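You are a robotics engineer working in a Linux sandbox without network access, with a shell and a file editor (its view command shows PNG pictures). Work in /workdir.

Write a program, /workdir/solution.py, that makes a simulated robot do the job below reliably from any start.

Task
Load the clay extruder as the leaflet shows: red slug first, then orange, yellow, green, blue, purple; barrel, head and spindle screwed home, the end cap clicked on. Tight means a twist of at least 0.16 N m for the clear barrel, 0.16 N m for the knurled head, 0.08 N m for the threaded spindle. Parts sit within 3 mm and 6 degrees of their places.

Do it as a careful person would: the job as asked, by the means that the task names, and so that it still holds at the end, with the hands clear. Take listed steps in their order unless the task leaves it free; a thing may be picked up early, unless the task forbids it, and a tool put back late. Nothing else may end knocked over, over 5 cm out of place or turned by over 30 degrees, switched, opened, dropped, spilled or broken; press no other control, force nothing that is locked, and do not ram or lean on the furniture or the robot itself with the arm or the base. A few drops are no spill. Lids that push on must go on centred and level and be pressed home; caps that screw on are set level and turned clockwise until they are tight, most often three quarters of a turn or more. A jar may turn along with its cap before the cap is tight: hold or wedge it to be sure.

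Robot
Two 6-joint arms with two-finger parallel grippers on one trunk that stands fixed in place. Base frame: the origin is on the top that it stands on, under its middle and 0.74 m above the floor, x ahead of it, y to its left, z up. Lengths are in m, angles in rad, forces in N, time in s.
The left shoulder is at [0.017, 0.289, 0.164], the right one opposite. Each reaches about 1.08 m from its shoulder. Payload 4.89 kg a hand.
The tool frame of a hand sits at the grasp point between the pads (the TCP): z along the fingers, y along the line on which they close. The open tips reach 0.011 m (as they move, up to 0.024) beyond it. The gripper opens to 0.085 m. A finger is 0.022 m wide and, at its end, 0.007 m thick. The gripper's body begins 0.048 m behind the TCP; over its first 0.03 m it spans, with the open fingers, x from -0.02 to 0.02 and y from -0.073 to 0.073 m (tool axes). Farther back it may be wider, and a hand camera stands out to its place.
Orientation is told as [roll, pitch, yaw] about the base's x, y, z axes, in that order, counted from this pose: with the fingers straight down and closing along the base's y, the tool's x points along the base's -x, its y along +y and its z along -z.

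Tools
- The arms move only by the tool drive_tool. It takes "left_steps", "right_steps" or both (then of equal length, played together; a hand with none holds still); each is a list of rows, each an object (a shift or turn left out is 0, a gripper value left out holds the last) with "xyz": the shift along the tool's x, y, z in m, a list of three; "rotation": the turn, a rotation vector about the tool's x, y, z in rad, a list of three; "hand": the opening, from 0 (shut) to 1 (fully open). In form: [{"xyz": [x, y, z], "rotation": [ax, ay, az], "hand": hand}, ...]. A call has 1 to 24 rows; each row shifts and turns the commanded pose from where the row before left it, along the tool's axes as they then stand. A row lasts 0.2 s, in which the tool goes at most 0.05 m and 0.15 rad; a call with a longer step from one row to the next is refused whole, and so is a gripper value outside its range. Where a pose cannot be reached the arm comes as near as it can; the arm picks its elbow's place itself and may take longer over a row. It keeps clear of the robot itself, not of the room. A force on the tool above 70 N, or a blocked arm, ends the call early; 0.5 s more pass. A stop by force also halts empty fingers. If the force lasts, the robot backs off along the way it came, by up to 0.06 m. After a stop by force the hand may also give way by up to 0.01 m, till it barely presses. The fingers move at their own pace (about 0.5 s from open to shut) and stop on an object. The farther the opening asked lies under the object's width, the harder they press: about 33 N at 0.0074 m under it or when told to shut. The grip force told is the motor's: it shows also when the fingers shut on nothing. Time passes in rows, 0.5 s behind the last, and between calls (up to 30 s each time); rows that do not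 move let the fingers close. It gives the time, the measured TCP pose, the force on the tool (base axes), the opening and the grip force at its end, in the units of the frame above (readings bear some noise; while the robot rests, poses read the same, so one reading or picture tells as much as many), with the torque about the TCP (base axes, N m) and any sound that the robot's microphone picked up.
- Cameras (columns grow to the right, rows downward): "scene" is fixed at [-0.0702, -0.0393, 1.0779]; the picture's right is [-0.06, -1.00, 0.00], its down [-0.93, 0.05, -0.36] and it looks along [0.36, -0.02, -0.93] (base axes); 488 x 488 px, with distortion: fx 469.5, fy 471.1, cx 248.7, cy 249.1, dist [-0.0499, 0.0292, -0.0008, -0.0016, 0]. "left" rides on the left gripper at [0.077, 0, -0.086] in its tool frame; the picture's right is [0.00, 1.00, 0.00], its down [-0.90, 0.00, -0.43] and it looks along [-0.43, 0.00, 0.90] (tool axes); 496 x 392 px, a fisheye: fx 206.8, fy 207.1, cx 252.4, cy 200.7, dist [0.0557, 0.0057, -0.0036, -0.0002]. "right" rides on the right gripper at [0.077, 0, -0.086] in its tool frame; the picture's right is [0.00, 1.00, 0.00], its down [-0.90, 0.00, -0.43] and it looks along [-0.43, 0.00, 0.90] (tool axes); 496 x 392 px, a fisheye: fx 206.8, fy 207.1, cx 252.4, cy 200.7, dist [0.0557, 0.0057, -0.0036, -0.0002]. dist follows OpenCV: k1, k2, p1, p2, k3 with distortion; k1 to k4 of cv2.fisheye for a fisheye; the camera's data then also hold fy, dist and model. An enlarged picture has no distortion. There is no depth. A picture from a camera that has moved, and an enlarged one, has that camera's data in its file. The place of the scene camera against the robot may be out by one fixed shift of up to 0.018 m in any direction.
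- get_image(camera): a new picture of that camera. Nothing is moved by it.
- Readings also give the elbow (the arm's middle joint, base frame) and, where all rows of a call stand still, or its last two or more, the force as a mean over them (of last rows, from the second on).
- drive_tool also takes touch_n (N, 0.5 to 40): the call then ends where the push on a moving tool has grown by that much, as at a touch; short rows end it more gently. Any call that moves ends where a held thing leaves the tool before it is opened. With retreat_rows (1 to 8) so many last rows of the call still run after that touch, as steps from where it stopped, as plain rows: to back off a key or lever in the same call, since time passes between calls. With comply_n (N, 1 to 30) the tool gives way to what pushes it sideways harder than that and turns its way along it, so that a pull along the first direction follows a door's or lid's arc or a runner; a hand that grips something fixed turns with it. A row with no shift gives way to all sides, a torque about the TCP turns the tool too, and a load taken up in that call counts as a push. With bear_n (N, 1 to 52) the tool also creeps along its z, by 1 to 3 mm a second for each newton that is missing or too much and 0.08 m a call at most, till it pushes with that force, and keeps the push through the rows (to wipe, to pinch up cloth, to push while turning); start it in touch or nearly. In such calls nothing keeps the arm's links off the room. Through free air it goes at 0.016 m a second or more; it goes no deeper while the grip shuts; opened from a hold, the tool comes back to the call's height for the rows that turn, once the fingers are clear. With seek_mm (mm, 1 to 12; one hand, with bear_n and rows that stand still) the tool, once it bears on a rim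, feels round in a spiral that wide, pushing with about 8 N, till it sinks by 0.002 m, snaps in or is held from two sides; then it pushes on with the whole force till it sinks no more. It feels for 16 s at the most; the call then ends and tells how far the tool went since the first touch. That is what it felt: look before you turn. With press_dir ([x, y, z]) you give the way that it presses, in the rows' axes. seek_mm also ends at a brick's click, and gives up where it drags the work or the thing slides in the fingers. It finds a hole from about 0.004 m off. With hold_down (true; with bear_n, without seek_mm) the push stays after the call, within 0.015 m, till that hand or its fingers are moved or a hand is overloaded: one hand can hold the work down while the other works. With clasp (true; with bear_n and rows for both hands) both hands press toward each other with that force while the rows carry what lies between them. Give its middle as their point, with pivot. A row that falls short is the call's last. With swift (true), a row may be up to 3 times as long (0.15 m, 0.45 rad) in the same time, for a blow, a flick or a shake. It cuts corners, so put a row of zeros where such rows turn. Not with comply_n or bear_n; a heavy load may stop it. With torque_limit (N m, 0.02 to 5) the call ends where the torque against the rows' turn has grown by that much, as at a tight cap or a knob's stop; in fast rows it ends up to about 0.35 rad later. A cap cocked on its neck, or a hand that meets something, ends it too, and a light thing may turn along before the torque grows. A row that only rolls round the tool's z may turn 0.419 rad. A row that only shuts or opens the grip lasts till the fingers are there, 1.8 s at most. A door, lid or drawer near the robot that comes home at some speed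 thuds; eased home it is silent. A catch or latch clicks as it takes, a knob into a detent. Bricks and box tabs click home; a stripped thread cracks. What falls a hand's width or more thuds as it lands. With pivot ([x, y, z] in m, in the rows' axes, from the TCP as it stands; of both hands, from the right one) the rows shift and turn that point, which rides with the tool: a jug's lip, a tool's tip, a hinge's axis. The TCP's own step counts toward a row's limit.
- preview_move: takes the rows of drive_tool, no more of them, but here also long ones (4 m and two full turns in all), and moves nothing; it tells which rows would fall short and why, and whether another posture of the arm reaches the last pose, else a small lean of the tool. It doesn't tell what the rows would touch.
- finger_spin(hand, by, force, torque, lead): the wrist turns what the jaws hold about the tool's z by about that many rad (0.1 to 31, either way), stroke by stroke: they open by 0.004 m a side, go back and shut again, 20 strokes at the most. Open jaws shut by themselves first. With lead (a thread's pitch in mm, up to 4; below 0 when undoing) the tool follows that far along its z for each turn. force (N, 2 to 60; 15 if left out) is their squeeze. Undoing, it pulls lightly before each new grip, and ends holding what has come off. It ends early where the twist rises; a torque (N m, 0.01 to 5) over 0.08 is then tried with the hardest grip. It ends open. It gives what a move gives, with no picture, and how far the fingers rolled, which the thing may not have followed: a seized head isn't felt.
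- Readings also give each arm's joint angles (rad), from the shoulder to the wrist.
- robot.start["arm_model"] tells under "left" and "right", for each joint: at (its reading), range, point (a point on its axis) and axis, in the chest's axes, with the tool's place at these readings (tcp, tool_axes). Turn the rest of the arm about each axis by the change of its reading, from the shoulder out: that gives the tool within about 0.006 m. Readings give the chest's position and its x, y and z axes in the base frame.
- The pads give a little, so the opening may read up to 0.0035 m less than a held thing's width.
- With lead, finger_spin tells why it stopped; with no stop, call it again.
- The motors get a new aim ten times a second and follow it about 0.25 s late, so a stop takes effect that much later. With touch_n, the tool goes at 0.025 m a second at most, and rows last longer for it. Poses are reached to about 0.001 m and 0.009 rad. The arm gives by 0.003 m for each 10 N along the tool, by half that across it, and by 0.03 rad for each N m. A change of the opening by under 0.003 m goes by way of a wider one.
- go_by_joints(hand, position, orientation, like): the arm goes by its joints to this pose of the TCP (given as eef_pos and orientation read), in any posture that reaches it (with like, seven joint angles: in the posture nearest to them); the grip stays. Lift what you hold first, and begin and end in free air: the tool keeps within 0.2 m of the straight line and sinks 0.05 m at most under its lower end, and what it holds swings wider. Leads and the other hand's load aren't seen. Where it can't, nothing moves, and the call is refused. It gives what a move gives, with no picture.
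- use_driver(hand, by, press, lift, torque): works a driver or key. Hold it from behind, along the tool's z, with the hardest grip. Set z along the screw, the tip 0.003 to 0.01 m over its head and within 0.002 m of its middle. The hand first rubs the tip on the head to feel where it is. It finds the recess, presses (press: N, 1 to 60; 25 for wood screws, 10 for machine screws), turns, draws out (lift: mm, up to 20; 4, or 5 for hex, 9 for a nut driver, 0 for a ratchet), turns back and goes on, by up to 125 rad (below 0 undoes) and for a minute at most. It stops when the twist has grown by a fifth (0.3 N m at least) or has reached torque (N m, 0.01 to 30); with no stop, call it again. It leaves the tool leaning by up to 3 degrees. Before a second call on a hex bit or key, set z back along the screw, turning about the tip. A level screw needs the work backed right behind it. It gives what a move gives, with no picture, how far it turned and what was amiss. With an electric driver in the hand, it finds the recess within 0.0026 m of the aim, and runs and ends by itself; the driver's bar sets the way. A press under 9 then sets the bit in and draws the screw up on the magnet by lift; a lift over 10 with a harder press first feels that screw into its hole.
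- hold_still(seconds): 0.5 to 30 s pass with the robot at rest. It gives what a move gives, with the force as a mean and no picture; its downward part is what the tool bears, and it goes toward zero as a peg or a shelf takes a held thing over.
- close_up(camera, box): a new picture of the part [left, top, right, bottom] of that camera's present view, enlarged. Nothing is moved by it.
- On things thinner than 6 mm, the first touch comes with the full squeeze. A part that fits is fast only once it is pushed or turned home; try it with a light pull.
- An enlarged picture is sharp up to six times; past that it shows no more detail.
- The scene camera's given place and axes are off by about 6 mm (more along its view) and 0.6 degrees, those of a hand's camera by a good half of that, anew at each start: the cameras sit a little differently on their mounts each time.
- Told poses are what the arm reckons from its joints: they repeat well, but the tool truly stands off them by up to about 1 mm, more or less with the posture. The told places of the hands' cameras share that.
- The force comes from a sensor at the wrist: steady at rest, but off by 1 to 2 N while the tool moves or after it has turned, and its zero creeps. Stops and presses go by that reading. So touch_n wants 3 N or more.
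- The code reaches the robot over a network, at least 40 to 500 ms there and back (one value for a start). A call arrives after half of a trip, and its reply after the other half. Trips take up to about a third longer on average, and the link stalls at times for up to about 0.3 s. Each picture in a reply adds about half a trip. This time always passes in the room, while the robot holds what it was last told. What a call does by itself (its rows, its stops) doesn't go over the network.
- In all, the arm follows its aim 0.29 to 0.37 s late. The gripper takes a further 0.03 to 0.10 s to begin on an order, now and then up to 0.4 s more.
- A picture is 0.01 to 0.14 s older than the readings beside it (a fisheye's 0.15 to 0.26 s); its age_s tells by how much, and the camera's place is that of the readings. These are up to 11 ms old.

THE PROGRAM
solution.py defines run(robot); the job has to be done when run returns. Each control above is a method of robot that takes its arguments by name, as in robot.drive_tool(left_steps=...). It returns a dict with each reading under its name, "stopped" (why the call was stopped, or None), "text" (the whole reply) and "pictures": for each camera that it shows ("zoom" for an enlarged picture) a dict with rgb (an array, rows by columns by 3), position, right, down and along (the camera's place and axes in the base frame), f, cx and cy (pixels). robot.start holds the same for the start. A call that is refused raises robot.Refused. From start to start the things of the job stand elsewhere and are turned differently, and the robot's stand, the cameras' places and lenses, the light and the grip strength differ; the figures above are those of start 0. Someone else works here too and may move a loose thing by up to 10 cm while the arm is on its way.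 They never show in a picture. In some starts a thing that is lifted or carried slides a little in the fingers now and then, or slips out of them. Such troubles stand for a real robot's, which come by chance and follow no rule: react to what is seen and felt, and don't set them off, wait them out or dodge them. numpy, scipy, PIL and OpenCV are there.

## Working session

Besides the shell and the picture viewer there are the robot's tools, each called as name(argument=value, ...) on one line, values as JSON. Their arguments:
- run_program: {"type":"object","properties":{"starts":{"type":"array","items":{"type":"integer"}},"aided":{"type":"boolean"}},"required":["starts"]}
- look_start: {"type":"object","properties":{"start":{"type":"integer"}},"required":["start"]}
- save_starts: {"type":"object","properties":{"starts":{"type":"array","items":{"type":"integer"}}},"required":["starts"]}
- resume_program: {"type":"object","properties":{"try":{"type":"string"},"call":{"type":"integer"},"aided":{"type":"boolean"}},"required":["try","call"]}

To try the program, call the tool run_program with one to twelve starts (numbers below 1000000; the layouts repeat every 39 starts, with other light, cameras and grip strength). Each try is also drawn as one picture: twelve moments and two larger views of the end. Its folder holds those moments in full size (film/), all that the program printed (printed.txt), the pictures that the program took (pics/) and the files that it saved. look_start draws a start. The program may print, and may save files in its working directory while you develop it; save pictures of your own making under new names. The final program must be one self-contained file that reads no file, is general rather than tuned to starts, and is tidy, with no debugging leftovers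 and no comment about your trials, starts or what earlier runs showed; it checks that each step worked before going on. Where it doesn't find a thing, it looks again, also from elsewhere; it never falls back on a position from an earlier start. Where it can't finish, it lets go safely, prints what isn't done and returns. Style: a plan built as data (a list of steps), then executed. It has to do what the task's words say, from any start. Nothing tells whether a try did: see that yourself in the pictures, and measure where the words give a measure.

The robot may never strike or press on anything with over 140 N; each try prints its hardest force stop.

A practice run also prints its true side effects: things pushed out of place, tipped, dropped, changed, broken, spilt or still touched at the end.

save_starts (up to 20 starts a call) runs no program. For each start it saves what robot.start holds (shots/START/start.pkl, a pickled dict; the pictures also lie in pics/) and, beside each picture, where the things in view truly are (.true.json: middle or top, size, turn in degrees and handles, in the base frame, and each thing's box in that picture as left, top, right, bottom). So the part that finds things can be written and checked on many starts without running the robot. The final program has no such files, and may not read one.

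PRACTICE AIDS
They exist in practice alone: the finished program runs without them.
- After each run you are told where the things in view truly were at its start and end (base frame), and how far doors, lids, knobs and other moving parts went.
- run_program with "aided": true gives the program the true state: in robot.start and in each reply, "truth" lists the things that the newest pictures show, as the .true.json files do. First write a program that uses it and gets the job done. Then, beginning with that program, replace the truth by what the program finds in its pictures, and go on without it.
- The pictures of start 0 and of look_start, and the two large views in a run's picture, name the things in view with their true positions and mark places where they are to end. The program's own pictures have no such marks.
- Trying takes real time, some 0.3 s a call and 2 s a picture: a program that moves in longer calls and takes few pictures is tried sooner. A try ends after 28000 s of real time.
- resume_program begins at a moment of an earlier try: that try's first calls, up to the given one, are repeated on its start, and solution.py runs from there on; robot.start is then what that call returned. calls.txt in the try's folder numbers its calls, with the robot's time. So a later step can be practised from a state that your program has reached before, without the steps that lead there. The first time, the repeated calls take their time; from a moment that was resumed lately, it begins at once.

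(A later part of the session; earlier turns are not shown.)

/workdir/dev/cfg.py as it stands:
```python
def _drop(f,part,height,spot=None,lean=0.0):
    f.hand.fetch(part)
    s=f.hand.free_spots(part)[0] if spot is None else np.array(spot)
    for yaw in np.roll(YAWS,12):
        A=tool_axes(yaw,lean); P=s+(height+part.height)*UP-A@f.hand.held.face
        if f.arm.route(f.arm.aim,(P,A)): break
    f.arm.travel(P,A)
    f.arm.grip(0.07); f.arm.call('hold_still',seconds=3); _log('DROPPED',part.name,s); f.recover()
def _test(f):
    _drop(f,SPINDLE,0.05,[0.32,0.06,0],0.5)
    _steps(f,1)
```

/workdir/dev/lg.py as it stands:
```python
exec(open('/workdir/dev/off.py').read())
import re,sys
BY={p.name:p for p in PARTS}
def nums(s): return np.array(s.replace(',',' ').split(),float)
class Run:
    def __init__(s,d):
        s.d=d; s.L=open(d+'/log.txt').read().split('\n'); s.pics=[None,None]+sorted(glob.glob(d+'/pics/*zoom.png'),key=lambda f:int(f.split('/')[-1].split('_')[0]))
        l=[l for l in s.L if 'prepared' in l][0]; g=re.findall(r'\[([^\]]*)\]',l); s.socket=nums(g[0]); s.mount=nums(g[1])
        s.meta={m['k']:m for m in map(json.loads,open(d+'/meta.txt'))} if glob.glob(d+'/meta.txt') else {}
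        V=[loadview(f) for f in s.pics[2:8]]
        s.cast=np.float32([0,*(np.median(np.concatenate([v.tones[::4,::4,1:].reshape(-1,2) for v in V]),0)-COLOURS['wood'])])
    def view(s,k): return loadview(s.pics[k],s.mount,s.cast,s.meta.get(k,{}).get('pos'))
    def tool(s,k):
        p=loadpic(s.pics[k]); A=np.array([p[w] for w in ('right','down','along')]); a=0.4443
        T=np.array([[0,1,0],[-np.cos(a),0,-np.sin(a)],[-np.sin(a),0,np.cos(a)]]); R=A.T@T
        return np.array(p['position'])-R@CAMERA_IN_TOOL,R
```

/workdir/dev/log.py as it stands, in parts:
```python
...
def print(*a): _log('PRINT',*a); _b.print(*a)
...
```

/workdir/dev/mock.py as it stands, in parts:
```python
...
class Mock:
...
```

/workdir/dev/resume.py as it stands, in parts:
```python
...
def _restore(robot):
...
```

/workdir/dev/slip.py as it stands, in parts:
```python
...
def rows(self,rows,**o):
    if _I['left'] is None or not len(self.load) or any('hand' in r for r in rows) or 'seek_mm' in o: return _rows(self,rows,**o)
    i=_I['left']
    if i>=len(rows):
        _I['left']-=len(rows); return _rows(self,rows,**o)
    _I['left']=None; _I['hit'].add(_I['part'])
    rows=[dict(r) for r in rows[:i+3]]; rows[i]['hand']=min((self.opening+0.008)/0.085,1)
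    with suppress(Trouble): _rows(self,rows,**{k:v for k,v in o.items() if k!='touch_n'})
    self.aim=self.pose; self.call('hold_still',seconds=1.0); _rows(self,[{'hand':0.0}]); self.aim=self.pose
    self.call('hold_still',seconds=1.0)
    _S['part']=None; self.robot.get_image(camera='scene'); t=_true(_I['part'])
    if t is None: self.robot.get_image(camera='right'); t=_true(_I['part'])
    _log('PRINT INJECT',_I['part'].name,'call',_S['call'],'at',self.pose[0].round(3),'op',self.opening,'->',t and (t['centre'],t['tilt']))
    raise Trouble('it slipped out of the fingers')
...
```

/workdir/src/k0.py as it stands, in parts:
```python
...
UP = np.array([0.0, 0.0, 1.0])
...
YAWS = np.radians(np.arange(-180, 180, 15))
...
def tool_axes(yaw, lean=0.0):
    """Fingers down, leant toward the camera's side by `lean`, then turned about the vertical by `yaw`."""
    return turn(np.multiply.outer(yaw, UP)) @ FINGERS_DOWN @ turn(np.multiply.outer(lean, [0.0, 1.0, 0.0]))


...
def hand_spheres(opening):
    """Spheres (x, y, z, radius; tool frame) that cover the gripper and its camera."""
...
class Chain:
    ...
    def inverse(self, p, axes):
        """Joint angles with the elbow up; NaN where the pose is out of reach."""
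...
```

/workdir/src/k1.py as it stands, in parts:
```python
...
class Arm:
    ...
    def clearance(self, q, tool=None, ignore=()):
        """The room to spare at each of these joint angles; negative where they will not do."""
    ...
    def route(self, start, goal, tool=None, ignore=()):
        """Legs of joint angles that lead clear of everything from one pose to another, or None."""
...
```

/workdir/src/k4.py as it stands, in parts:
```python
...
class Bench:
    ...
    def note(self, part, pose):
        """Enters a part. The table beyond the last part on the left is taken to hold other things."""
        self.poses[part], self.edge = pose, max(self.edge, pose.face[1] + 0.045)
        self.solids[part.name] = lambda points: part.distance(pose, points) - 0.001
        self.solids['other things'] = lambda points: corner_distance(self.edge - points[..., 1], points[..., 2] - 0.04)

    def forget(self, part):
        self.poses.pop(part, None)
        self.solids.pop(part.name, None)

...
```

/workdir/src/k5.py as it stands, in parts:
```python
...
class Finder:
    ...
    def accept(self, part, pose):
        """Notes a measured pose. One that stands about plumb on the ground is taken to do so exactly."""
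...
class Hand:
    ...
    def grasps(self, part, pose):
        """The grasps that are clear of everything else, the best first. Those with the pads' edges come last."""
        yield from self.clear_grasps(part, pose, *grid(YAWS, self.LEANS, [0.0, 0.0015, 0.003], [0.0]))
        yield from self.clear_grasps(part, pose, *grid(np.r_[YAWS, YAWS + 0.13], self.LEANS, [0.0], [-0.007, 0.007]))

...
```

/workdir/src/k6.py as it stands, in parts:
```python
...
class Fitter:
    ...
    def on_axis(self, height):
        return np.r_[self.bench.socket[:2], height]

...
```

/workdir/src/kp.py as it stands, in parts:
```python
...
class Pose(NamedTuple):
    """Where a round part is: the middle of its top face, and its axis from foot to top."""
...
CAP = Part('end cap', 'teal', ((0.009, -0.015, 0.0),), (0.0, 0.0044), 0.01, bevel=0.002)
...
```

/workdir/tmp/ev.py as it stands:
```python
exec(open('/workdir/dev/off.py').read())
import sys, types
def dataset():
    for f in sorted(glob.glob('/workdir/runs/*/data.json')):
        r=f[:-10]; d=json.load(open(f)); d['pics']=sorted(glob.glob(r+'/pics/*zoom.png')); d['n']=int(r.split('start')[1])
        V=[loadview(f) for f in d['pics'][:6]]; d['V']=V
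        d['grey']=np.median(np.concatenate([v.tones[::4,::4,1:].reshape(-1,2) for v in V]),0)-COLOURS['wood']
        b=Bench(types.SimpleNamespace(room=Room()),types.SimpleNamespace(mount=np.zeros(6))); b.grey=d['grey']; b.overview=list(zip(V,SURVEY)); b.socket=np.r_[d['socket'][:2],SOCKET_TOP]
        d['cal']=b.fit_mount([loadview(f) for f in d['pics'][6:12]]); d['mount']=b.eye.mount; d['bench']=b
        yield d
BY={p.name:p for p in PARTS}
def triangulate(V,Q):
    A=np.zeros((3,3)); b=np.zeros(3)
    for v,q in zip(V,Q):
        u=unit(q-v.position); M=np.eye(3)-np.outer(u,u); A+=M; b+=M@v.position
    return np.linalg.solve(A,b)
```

```bash
cd /workdir && grep -H INJECT runs/047*/log.txt | sed 's/runs.047_start//; s/.log.txt://; s/PRINT INJECT//; s/at \[[^]]*\]//; s/op 0.0 -> //; s/call [0-9]* //' | awk '{$2="";print}' | cut -c1-70 | paste - - - | cut -c1-220; echo; sed -n '/INJECT barrel/,/DONE screw on the barrel/p' runs/047_start12/log.txt | cut -c1-170; sed -n '/INJECT head/,/DONE screw on the head/p' runs/047_start3/log.txt | cut -c1-190
```

```text
0  die ([0.21, -0.05, 0.065], 0)	0  seal ring ([0.209, -0.05, 0.066], 0)	0  barrel op 0.0275 -> ([0.21, -0.05, 0.114], 0)
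0  yellow slug ([0.21, -0.049, 0.1], 0)	0  blue slug ([0.21, -0.05, 0.124], 0)	0  purple slug ([0.21, -0.05, 0.141], 126)
0  spindle op 0.0218 -> ([0.21, -0.05, 0.222], 0)	11  die ([0.309, -0.1, 0.067], 71)	11  red slug ([0.31, -0.099, 0.076], 0)
11  piston ([0.31, -0.1, 0.15], 0)	111050.5  op 0.0371 -> ([0.31, -0.1, 0.17], 0)	111221.1  op 0.0216 -> ([0.31, -0.1, 0.222], 0)
12  die ([0.262, -0.05, 0.066], 17)	12  seal ring ([0.262, -0.05, 0.067], 5)	12  barrel ([0.276, -0.03, 0.11], 27)
121240.5  slug ([0.26, -0.05, 0.076], 0)	121414.4  slug ([0.26, -0.05, 0.124], 0)	121571.1  ([0.26, -0.05, 0.15], 0)
21  die ([0.26, -0.05, 0.065], 0)	21  orange slug ([0.26, -0.051, 0.088], 0)	21  green slug ([0.26, -0.051, 0.112], 0)
21  piston ([0.26, -0.049, 0.15], 0)	211032.8  op 0.0387 -> ([0.26, -0.05, 0.17], 0)	211221.6  op 0.008 -> ([0.26, -0.05, 0.222], 0)
211434.3  wheel ([0.259, -0.05, 0.25], 0)	3  red slug ([0.31, -0.1, 0.076], 0)	3  purple slug ([0.31, -0.1, 0.136], 0)
3  piston ([0.31, -0.1, 0.15], 0)	3  head ([0.31, -0.1, 0.17], 0)	31103.5  wheel ([0.31, -0.1, 0.25], 0)
31144.8  cap ([0.32, -0.093, 0.265], 90)	45  die ([0.311, -0.051, 0.066], 12)	45  barrel op 0.0283 -> ([0.31, -0.05, 0.114], 0)
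45  red slug ([0.31, -0.049, 0.076], 0)	45  orange slug ([0.309, -0.05, 0.088], 0)	45  blue slug ([0.309, -0.05, 0.124], 0)
45  piston ([0.309, -0.05, 0.15], 0)	451344.2  cap ([0.31, -0.05, 0.265], 0)	48  red slug ([0.311, -0.1, 0.076], 0)
48  orange slug ([0.31, -0.1, 0.088], 0)	48  yellow slug ([0.31, -0.1, 0.1], 0)	48  blue slug ([0.31, -0.1, 0.124], 0)
48  purple slug ([0.31, -0.1, 0.136], 0)	481308.2  wheel ([0.387, 0.045, 0.006], 0)	52  barrel op 0.0276 -> ([0.31, -0.1, 0.114], 0)
52  green slug ([0.461, -0.171, 0.006], 180)	521260.2  wheel ([0.31, -0.099, 0.25], 0)	55  die ([0.309, -0.1, 0.066], 14)
55  seal ring ([0.309, -0.1, 0.067], 4)	55  barrel op 0.0276 -> ([0.31, -0.1, 0.114], 0)	55  yellow slug ([0.31, -0.1, 0.1], 0)
55  piston ([0.309, -0.099, 0.166], 33)	55  head op 0.0372 -> ([0.31, -0.1, 0.17], 0)	551158.2  op 0.0081 -> ([0.31, -0.1, 0.222], 0)
58  die ([0.31, -0.099, 0.067], 61)	58  seal ring ([0.31, -0.1, 0.066], 0)	58  barrel op 0.0275 -> ([0.31, -0.1, 0.114], 0)
58  red slug ([0.31, -0.1, 0.161], 118)	62  red slug ([0.31, -0.101, 0.076], 0)	62  orange slug ([0.31, -0.1, 0.088], 0)
62  yellow slug ([0.311, -0.1, 0.1], 0)	62  green slug ([0.31, -0.1, 0.112], 0)	62  blue slug ([0.31, -0.1, 0.128], 21)
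62  purple slug ([0.31, -0.1, 0.136], 0)	62  piston ([0.31, -0.1, 0.15], 0)	62  spindle op 0.008 -> ([0.31, -0.1, 0.222], 0)
621222.2  cap ([0.31, -0.1, 0.265], 0)	7  barrel op 0.0288 -> ([0.26, -0.05, 0.114], 0)	7  orange slug ([0.26, -0.05, 0.088], 0)
7  blue slug ([0.26, -0.05, 0.124], 0)	7  piston ([0.261, -0.05, 0.15], 0)	71295.2  wheel ([0.26, -0.05, 0.25], 0)
71348.6  cap ([0.258, -0.049, 0.267], 21)		

 355.7 PRINT INJECT barrel call 226 at [ 0.26  -0.049  0.183] op 0.0 -> ([0.276, -0.03, 0.11], 27)
 355.7 PRINT screw on the barrel: it slipped out of the fingers
 362.9    MOVED brass die [0.262, -0.05, 0.066] -> [0.26, -0.049, 0.065] 0
 366.0   examine barrel pic 47 q 0.37 [0.3275 0.0183 0.0728] err [ 11.8   9.8 -32.4] tilt 94/27 z [0.049, 0.172]
 380.6   examine barrel pic 50 q 0.27 [ 0.2904 -0.0142  0.1662] err [14.2 15.4  0.7] tilt 0/27 z [0.049, 0.172]
 393.0    MOVED clear barrel [0.276, -0.03, 0.11] -> [0.272, -0.058, 0.115] 14
 393.0   examine barrel pic 52 q 0.35 [ 0.225  -0.058   0.0441] err [  8.4  -1.  -72.5] tilt 88/14 z [0.054, 0.175]
 402.5    MOVED clear barrel [0.272, -0.058, 0.115] -> [0.275, -0.061, 0.11] 21
 457.2   examine barrel pic 60 q 0.37 [ 0.296  -0.3387  0.026 ] err [ -34.5 -276.   -85.3] tilt 88/21 z [0.049, 0.171]
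 474.9    MOVED clear barrel [0.275, -0.061, 0.11] -> [0.277, -0.062, 0.11] 23
 474.9   examine barrel pic 62 q 0.19 [ 0.2022 -0.038  -0.0747] err [ -19.4   23.1 -186.2] tilt 88/23 z [0.049, 0.171]
 484.5    MOVED clear barrel [0.277, -0.062, 0.11] -> [0.26, -0.05, 0.114] 0
 490.6   examine barrel pic 64 q 0.10 [ 0.518   0.3965 -0.0005] err [ 234.6  496.8 -113.8] tilt 90/0 z [0.058, 0.169]
 585.0   examine barrel pic 78 q 0.31 [-0.015   0.0372  0.0688] err [-219.7   92.4  -45.9] tilt 89/0 z [0.058, 0.169]
 595.4   examine barrel pic 80 q 0.38 [ 0.2065 -0.018   0.0044] err [   2.    31.9 -108.2] tilt 91/0 z [0.058, 0.169]
 595.4 PRINT screw on the barrel: the barrel was not found
 655.9   examine barrel pic 88 q 0.35 [ 0.1797 -0.3367  0.0215] err [ -24.8 -286.4  -92.8] tilt 88/0 z [0.058, 0.169]
 675.2   examine barrel pic 90 q 0.26 [0.487  0.3892 0.0463] err [226.7 494.6 -64.8] tilt 91/0 z [0.058, 0.169]
 689.7   examine barrel pic 92 q 0.21 [ 0.2985 -0.1182 -0.0207] err [  37.2  -12.8 -135.6] tilt 87/0 z [0.058, 0.169]
 792.8   examine barrel pic 106 q 0.25 [ 0.2277 -0.124  -0.0128] err [ -33.   -18.5 -125.6] tilt 90/0 z [0.058, 0.169]
 803.4   examine barrel pic 108 q 0.35 [0.23   0.041  0.0124] err [ -27.7   35.6 -102.5] tilt 89/0 z [0.058, 0.169]
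 816.4   examine barrel pic 110 q 0.32 [-0.0136  0.0413  0.0638] err [-218.2   90.4  -47.8] tilt 92/0 z [0.058, 0.169]
 816.4 PRINT screw on the barrel: the barrel was not found
 883.3   examine barrel pic 118 q 0.34 [ 0.1818 -0.3356  0.0291] err [ -22.7 -286.2  -85.4] tilt 89/0 z [0.058, 0.169]
 902.7   examine barrel pic 120 q 0.25 [0.4861 0.3853 0.0162] err [226.2 490.8 -98.1] tilt 89/0 z [0.058, 0.169]
 920.8   examine barrel pic 122 q 0.24 [0.4954 0.3848 0.0166] err [235.7 490.3 -96.6] tilt 90/0 z [0.058, 0.169]
 974.9   examine barrel pic 130 q 0.22 [ 0.2286  0.0351 -0.0095] err [ -41.4   30.5 -123.9] tilt 89/0 z [0.058, 0.169]
 982.3    MOVED clear barrel [0.26, -0.05, 0.114] -> [0.279, -0.146, 0.021] 97
 982.3    MOVED threaded spindle [0.347, -0.176, 0.058] -> [0.351, -0.177, 0.058] 0
 982.3    MOVED drilled pine block [0.347, -0.176, 0.018] -> [0.351, -0.177, 0.018] 0
 985.4   examine barrel pic 132 q 0.38 [ 0.3434 -0.1923  0.0097] err [ 24.3  -7.9 -11.8] tilt 89/97 z [-0.012, 0.055]
1039.6   examine barrel pic 140 q 0.63 [ 0.3254 -0.1805  0.0263] err [9.1 6.5 3.8] tilt 88/97 z [-0.012, 0.055]
1050.8   glance barrel pic 141 q 0.49 moved [-1.8  4.1 -0.6] before err [9.1 6.5 3.8] tilt 88/97 z [-0.012, 0.055] | after err [4.8 5.  3.8] tilt 8
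1050.8 PRINT screw on the barrel: the barrel is no longer where it was
1058.3   examine barrel pic 143 q 0.62 [ 0.3213 -0.1818  0.02  ] err [3.1 3.4 1.5] tilt 92/97 z [-0.012, 0.055]
1066.1   glance barrel pic 144 q 0.39 moved [-0.3  0.4  0.1] before err [3.1 3.4 1.5] tilt 92/97 z [-0.012, 0.055] | after err [2.6 3.3 1.5] tilt 9
1074.8   picked barrel call 555 square False held [ 0.035  -0.      0.0165] lean 1.566 op 0.029 F [1.0, 0.3, -1.0]
1090.5    call 561 drive_tool [ 0.3484 -0.2747  0.0781] F [-0.5, -0.1, 1.7] op 0.029 stopped in row 14 : TOUCH; 
1090.5   lowered call 561 face-rests 2.0 xy [ 0.3 -0.2]
1093.4   set down call 563 [ 0.3725 -0.318   0.0785]
1098.8    MOVED threaded spindle [0.351, -0.177, 0.058] -> [0.355, -0.176, 0.058] 0
1098.8    MOVED drilled pine block [0.351, -0.177, 0.018] -> [0.355, -0.177, 0.018] 0
1101.9   examine barrel pic 146 q 0.88 [ 0.3418 -0.2636  0.1141] err [0.8 0.4 2.6] tilt 0/0 z [0.0, 0.111]
1105.3   glance barrel pic 147 q 0.87 moved [-0.5 -0.1 -0.1] before err [-0.2  0.4 -0.5] tilt 0/0 z [0.0, 0.111] | after err [ 0.3  0.3 -0.4] til
1113.0   picked barrel call 577 square True held [ 0.     -0.     -0.0044] lean 0.002 op 0.028 F [0.1, -0.1, -1.3]
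1120.4   inhand barrel pic 148 err [ 0.3  0.4 -0.3] tilt 0/0 z [0.077, 0.188]
1123.5    call 584 drive_tool [ 0.2598 -0.0497  0.1649] F [0.4, -0.1, 0.4] op 0.028 stopped in row 11 : TOUCH; 
1123.5   lowered call 584 face-rests 0.3 xy [-0.1 -0.2]
1187.8    call 585 finger_spin [ 0.2599 -0.05    0.159 ] F [6.6, -0.7, 4.6] op 0.043 fingers rolled: 18.326 | strokes: 7
1209.0    call 586 finger_spin [ 0.26   -0.0499  0.1591] F [0.1, -0.6, -0.5] op 0.042 fingers rolled: 0.332 | strokes: 2 | stopped: the twist at the wrist rose to the tor
1212.5 DONE screw on the barrel call 588 cpu 302
 751.0 PRINT INJECT head call 477 at [ 0.311 -0.101  0.205] op 0.0 -> ([0.31, -0.1, 0.17], 0)
 751.0 PRINT screw on the head: it slipped out of the fingers
 761.7   examine head pic 91 q 0.84 [ 0.3102 -0.0998  0.1822] err [0.2 0.2 1.2] tilt 0/0 z [0.159, 0.181]
 765.4   glance head pic 92 q 0.89 moved [ 0.3 -0.  -0.1] before err [0.2 0.2 1.2] tilt 0/0 z [0.159, 0.181] | after err [-0.  -0.   1.3] til
 775.8    call 497 drive_tool [ 0.3097 -0.0998  0.221 ] F [0.4, -0.1, -0.1] op 0.0 stopped in row 5 : the held thing left the tool; the commanded pose is now the measured one
 775.8 PRINT screw on the head: it slipped out of the fingers
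 785.9   examine head pic 94 q 0.84 [ 0.3099 -0.0999  0.1823] err [0.  0.2 1.3] tilt 0/0 z [0.159, 0.181]
 789.6   glance head pic 95 q 0.90 moved [ 0.4  0.1 -0.1] before err [0.  0.2 1.3] tilt 0/0 z [0.159, 0.181] | after err [-0.3  0.1  1.3] til
 798.0    call 515 drive_tool [ 0.3103 -0.0995  0.2214] F [0.0, -0.5, 0.1] op 0.0 stopped in row 5 : the held thing left the tool; the commanded pose is now the measured one
 798.0 PRINT screw on the head: it slipped out of the fingers
 808.2   examine head pic 97 q 0.87 [ 0.3102 -0.0998  0.1819] err [0.2 0.3 0.9] tilt 0/0 z [0.159, 0.181]
 811.9   glance head pic 98 q 0.88 moved [ 0.4 -0.  -0.1] before err [0.2 0.3 0.9] tilt 0/0 z [0.159, 0.181] | after err [-0.1  0.1  1. ] til
 819.6   picked head call 532 square False held [-0.0002 -0.      0.006 ] lean -0.004 op 0.0372 F [0.1, -0.1, -1.1]
 830.3    call 538 drive_tool [ 0.1993 -0.0607  0.0301] F [-0.2, 0.1, 0.7] op 0.0372 stopped in row 14 : TOUCH; 
 830.3   lowered call 538 face-rests 2.1 xy [-0.5 -0.5]
 833.2   set down call 540 [ 0.1992 -0.0608  0.0804]
 839.3   examine head pic 100 q 0.87 [ 0.2    -0.0602  0.0226] err [ 0.2 -0.1  0.6] tilt 0/0 z [0.0, 0.022]
 843.0   glance head pic 101 q 0.92 moved [-0.2 -0.1 -0.1] before err [ 0.  -0.2  0. ] tilt 0/0 z [0.0, 0.022] | after err [ 0.2 -0.1  0.1] til
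 852.9   picked head call 557 square True held [-0.      0.      0.0059] lean -0.009 op 0.0372 F [0.0, 0.0, -1.2]
 862.0   inhand head pic 102 err [ 0.5  0.3 -0.5] tilt 0/0 z [0.169, 0.192]
 864.5    call 566 drive_tool [ 0.3098 -0.1     0.1874] F [-0.5, -0.3, 0.5] op 0.0372 stopped in row 9 : TOUCH; 
 864.5   lowered call 566 face-rests 0.5 xy [-0.1 -0.2]
 929.1    call 567 finger_spin [ 0.3098 -0.1     0.182 ] F [5.8, 5.1, -4.2] op 0.0567 fingers rolled: 18.326 | strokes: 7
 950.7    call 568 finger_spin [ 0.3099 -0.0999  0.1822] F [-0.3, 0.4, -0.4] op 0.0567 fingers rolled: 0.314 | strokes: 2 | stopped: the twist at the wrist rose to the torque asked for
 954.0 DONE screw on the head call 570 cpu 75
```

```bash
cd /workdir && cat dev/state.py dev/resume.py; cat dev/plan_test.py; sed -n 1,80p dev/off.py
```

```text
# python3 dev/state.py RUNDIR 'step text'  -> tmp/state.pkl, prints the call to resume from (end of that step)
exec(open('/workdir/dev/lg.py').read())
r=Run(sys.argv[1]); done=[]; pic=0
for l in r.L:
    m=re.search(r'pic (\d+)',l)
    if m: pic=int(m[1])
    m=re.search(r'DONE (.*) call (\d+)',l)
    if m:
        done.append(m[1])
        if m[1]==sys.argv[2]: call=int(m[2]); break
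T={}
for k in sorted(r.meta):
    if k<=pic: T.update(r.meta[k]['truth'])
for k in sorted(r.meta):
    for n,t in r.meta[k]['truth'].items(): T.setdefault(n,t)
poses={p.name:[*T[tname(p)]['centre'][:2],T[tname(p)]['foot_top_z'][0]+p.height] for p in PARTS}
ov=[]
for k in range(2,8):
    p=loadpic(r.pics[k]); ov.append((p,(np.array(r.meta[k]['pos']),camera_axes(p))))
hole=np.r_[T['drilled pine block']['centre'][:2],0.006]
pickle.dump(dict(mount=r.mount,cast=r.cast,socket=r.socket,overview=ov,poses=poses,done=done,hole=hole),open('tmp/state.pkl','wb'))
C=open(sys.argv[1]+'/calls.txt').read().split('\n')
print('ends at call',call,[c for c in C if c and call-4<=int(c.split()[0])<=call+1])

# dev: resume driver. RUN, CALL and optional hook set by dev/cfg.py
import glob as _glob, pickle as _pk
def _restore(robot):
    st=_pk.load(open('/workdir/tmp/state.pkl','rb'))
    f=Fitter(robot); b=f.bench
    f.idle.follow=lambda q:True; sh=f.arm.shift; f.arm.shift=f.idle.shift=lambda *a,**k:True; f.park(None); f.arm.shift=sh
    f.eye.mount,f.eye.cast,b.socket=st['mount'],st['cast'],st['socket']
    b.overview=[(View(p,told,st['mount'],st['cast']),spot) for (p,told),spot in zip(st['overview'],SURVEY_SPOTS)]
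    b.find_fixtures(); BY={p.name:p for p in PARTS}
    for n,face in st['poses'].items(): f.finder.accept(BY[n],Pose(np.array(face),UP))
    b.hole=st['hole']; b.solids['block']=lambda points: post_distance(points,b.hole,0.036,BLOCK_TOP)
    f.done=[s for s in LEAFLET if str(s) in st['done']]
    if f.done and HEAD in [s.part for s in f.done]: f.done=LEAFLET[:LEAFLET.index(f.done[-1])+1]
    for s in f.done: b.note(s.part,Pose(f.on_axis(s.home),UP))
    return f
def run(robot):
    global _AIDED
    _AIDED=True
    f=_restore(_Spy(robot)); _log('prepared',f.bench.socket,f.eye.mount,{})
    _test(f)
def _steps(f,count=99):
    for step in [s for s in LEAFLET if s not in f.done][:count]:
        if not f.attempt(step): print('gave up',step); return
exec(open('/workdir/dev/ev.py').read())
import traceback
only=[int(a) for a in sys.argv[1:]]
def true_pose(p,t):
    if t['tilt']<3: return Pose(np.r_[t['centre'][:2],t['foot_top_z'][0]+p.height],UP)
    return None
for d in dataset():
    if only and d['n'] not in only: continue
    rob=Mock(d['n']); f=Fitter(rob); f.park(0); b=f.bench; b.overview=d['bench'].overview; b.find_fixtures(); b.socket=d['bench'].socket; 
    for name,k,P,t1,t2 in d['looks']:
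        p=BY[name]; pose=true_pose(p,t1)
        if pose is None:
            q,pose=measure(p,[loadview(d['pics'][k+j],d['mount'],d['cast']) for j in (0,1)],np.r_[np.array(P[:2]),p.height],True)
        f.finder.accept(p,pose)
    def locate(p):
        f.finder.examine(p,b.poses[p]); return b.poses[p]
    measure0=measure; measure=lambda p,v,near,*a:(1,Pose(near,UP)); righted=lambda p,pose,v:pose; match0=match; match=lambda p,v,near,*a,**k:(1,Pose(near,UP))
    f.finder.locate=locate; f.finder.glance=lambda p,pose,**k:(1,pose)
    f.eye.shoot=lambda t,s:types.SimpleNamespace(position=f.arm.pose[0]+f.arm.pose[1]@CAMERA_IN_TOOL)
    grip0=f.arm.grip; cur=[None]
    f.arm.grip=lambda w:grip0(w if w else 2*cur[0].radius)
    f.hand.lower=lambda face,hole:(f.arm.shift(face-f.arm.aim[1]@f.hand.held.face),0)[1]; f.arm.spin=lambda by,p,t:(f.arm.shift(f.arm.aim[0]-0.006*UP),(18.5,True))[1]
    f.click_on=f.seat; f.hand.feel=lambda:None
    log=[]; sd=f.hand.set_down
    def set_down():
        log.append('%s(lean %d'%(cur[0].name,np.degrees(f.hand.lean))); p0=f.arm.aim[0]; sd(); log[-1]+=' -> %.2f %.2f, tool %d)'%(*b.poses[cur[0]].face[:2],np.degrees(np.arccos(min(1,-f.arm.aim[1][2,2]))))
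    f.hand.set_down=set_down
    t=time.time()
    pk=f.hand.pick
    def pick(p): cur[0]=p; return pk(p)
    f.hand.pick=pick
    for s in make_plan()[4:]:
        cur[0]=s.part
        if s is LEAFLET[0]: log.append('|')
        if not f.attempt(s): log.append('!!'+str(s)); break
    print(d['n'],b.socket[:2],'sim',round(rob.t),'cpu',round(time.time()-t),log,flush=True); measure=measure0; match=match0
for _f in ('k0','kp','k1','k2','k3','k4','k5','k6'): exec(open(f'/workdir/src/{_f}.py').read())
exec(open('/workdir/dev/mock.py').read())
from PIL import Image
import time, warnings; warnings.simplefilter('ignore')
def loadpic(f):
    d=json.load(open(f[:-4]+'.json')); d['rgb']=np.array(Image.open(f).convert('RGB')); return d
def loadview(f,mount=np.zeros(6),cast=np.zeros(3,np.float32),pos=None):
    p=loadpic(f); v=View(p,(np.array(p['position'])+0.0014*UP if pos is None else np.array(pos),camera_axes(p)),mount,cast); v.rgb=p['rgb']; return v
TN={'die':'brass die','barrel':'clear barrel','piston':'white piston','head':'knurled head','spindle':'threaded spindle','end cap':'teal end cap'}
def tname(p): return TN.get(p.name,p.name.replace(' slug',' clay slug'))
def draw(v,part,pose,im=None,col=(255,0,0)):
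    im=v.rgb.copy() if im is None else im
    for u in v.project(outline(part,pose,v.position)[0]): cv2.circle(im,(int(round(u[0])),int(round(u[1]))),1,col,-1)
    return im
def sheet(ims,cols,scale=0.5,out='/workdir/tmp/a.png'):
    ims=[cv2.resize(i,None,fx=scale,fy=scale,interpolation=cv2.INTER_AREA) for i in ims]; h=max(i.shape[0] for i in ims); w=max(i.shape[1] for i in ims)
    S=np.zeros((h*-(-len(ims)//cols),w*cols,3),np.uint8)
    for k,i in enumerate(ims): S[k//cols*h:k//cols*h+i.shape[0],k%cols*w:k%cols*w+i.shape[1]]=i
    Image.fromarray(S).save(out)
```

```bash
cd /workdir && python3 dev/state.py runs/047_start7 'seat the hand wheel' && cat > tmp/rt.py <<'EOF'
exec(open('/workdir/dev/off.py').read())
exec(open('/workdir/dev/resume.py').read().split('def run')[0])
np.set_printoptions(precision=3,suppress=True,linewidth=200)
f=_restore(Mock(7)); a=f.arm; b=f.bench
pose=f.finder.accept(CAP,Pose(np.array([0.16,-0.08,0.015]),UP))
for g in list(f.hand.grasps(CAP,pose))[:8]:
    a.robot.set(g.place,g.axes) if hasattr(a.robot,'set') else None
    print('grasp',g.cost,g.place,np.degrees(np.arctan2(-g.axes[1,0],-g.axes[0,0])),a.chain.inverse(g.place,g.axes), 'clear',a.clearance(a.chain.inverse(g.place+0.05*UP,g.axes),hand_spheres(0.018),['end cap']))
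    b.forget(CAP); start=(g.place+0.05*UP,g.axes); tool=hand_spheres(0.018)
    axes=tool_axes(YAWS); places=f.on_axis(0.265+0.015+0.025+0.014)+0*axes[:,0]
    sp=a.clearance(a.chain.inverse(places,axes),tool)
    t=time.time(); print('  goals',(sp>0).sum(),[int(a.route(start,(places[i],axes[i]),tool) is not None) for i in np.flatnonzero(sp>0)],time.time()-t)
    b.note(CAP,pose)
EOF
python3 tmp/rt.py; grep -n "joint" runs/047_start7/calls.txt | head -3
```

```text
ends at call 596 ['592 1304.5 s hold_still', '593 1304.9 s close_up', '594 1308.1 s drive_tool', '595 1309.5 s hold_still', '596 1309.9 s close_up', '597 1313.6 s drive_tool']
grasp -0.3471313343387769 [ 0.16  -0.08   0.029] 45.00000000000001 [[ 0.897 -0.002  2.52   2.517  1.571  0.111]] clear [0.021]
  goals 23 [1, 1, 1, 1, 1, 1, 1, 1, 1, 1, 1, 1, 1, 1, 1, 1, 1, 1, 1, 1, 1, 1, 1] 5.583133220672607
grasp -0.34360560202669543 [ 0.16  -0.08   0.029] 59.99999999999999 [[ 0.897 -0.002  2.52   2.517  1.571 -0.151]] clear [0.021]
  goals 23 [1, 1, 1, 1, 1, 1, 1, 1, 1, 1, 1, 1, 1, 1, 1, 1, 1, 1, 1, 1, 1, 1, 1] 4.549933671951294
grasp -0.3366593588268109 [ 0.16  -0.08   0.029] 29.999999999999996 [[ 0.897 -0.002  2.52   2.517  1.571  0.373]] clear [0.021]
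  goals 23 [1, 1, 1, 1, 1, 1, 1, 1, 1, 1, 1, 1, 1, 1, 1, 1, 1, 1, 1, 1, 1, 1, 1] 3.832134485244751
grasp -0.33313362651472944 [ 0.16  -0.08   0.029] 75.0 [[ 0.897 -0.002  2.52   2.517  1.571 -0.412]] clear [0.021]
  goals 23 [1, 1, 1, 1, 1, 1, 1, 1, 1, 1, 1, 1, 1, 1, 1, 1, 1, 1, 1, 1, 1, 1, 1] 4.240389108657837
grasp -0.3261873833148449 [ 0.16  -0.08   0.029] 15.000000000000002 [[ 0.897 -0.002  2.52   2.517  1.571  0.635]] clear [0.021]
  goals 23 [1, 1, 1, 1, 1, 1, 1, 1, 1, 1, 1, 1, 1, 1, 1, 1, 1, 1, 1, 1, 1, 1, 1] 3.620713949203491
grasp -0.32266165100276345 [ 0.16  -0.08   0.029] 89.99999999999999 [[ 0.897 -0.002  2.52   2.517  1.571 -0.674]] clear [0.019]
  goals 23 [0, 0, 0, 0, 0, 0, 0, 0, 0, 0, 0, 0, 0, 0, 0, 0, 0, 0, 0, 0, 0, 0, 0] 42.873300313949585
grasp -0.315715407802879 [ 0.16  -0.08   0.029] -0.0 [[ 0.897 -0.002  2.52   2.517  1.571  0.897]] clear [0.021]
  goals 23 [1, 1, 1, 1, 1, 1, 1, 1, 1, 1, 1, 1, 1, 1, 1, 1, 1, 1, 1, 1, 1, 1, 1] 3.0457763671875
grasp -0.31218967549079746 [ 0.16  -0.08   0.029] 105.00000000000001 [[ 0.897 -0.002  2.52   2.517  1.571 -0.936]] clear [0.015]
  goals 23 [0, 0, 0, 0, 0, 0, 0, 0, 0, 0, 0, 0, 0, 0, 0, 0, 0, 0, 0, 0, 0, 0, 0] 37.437010049819946
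```

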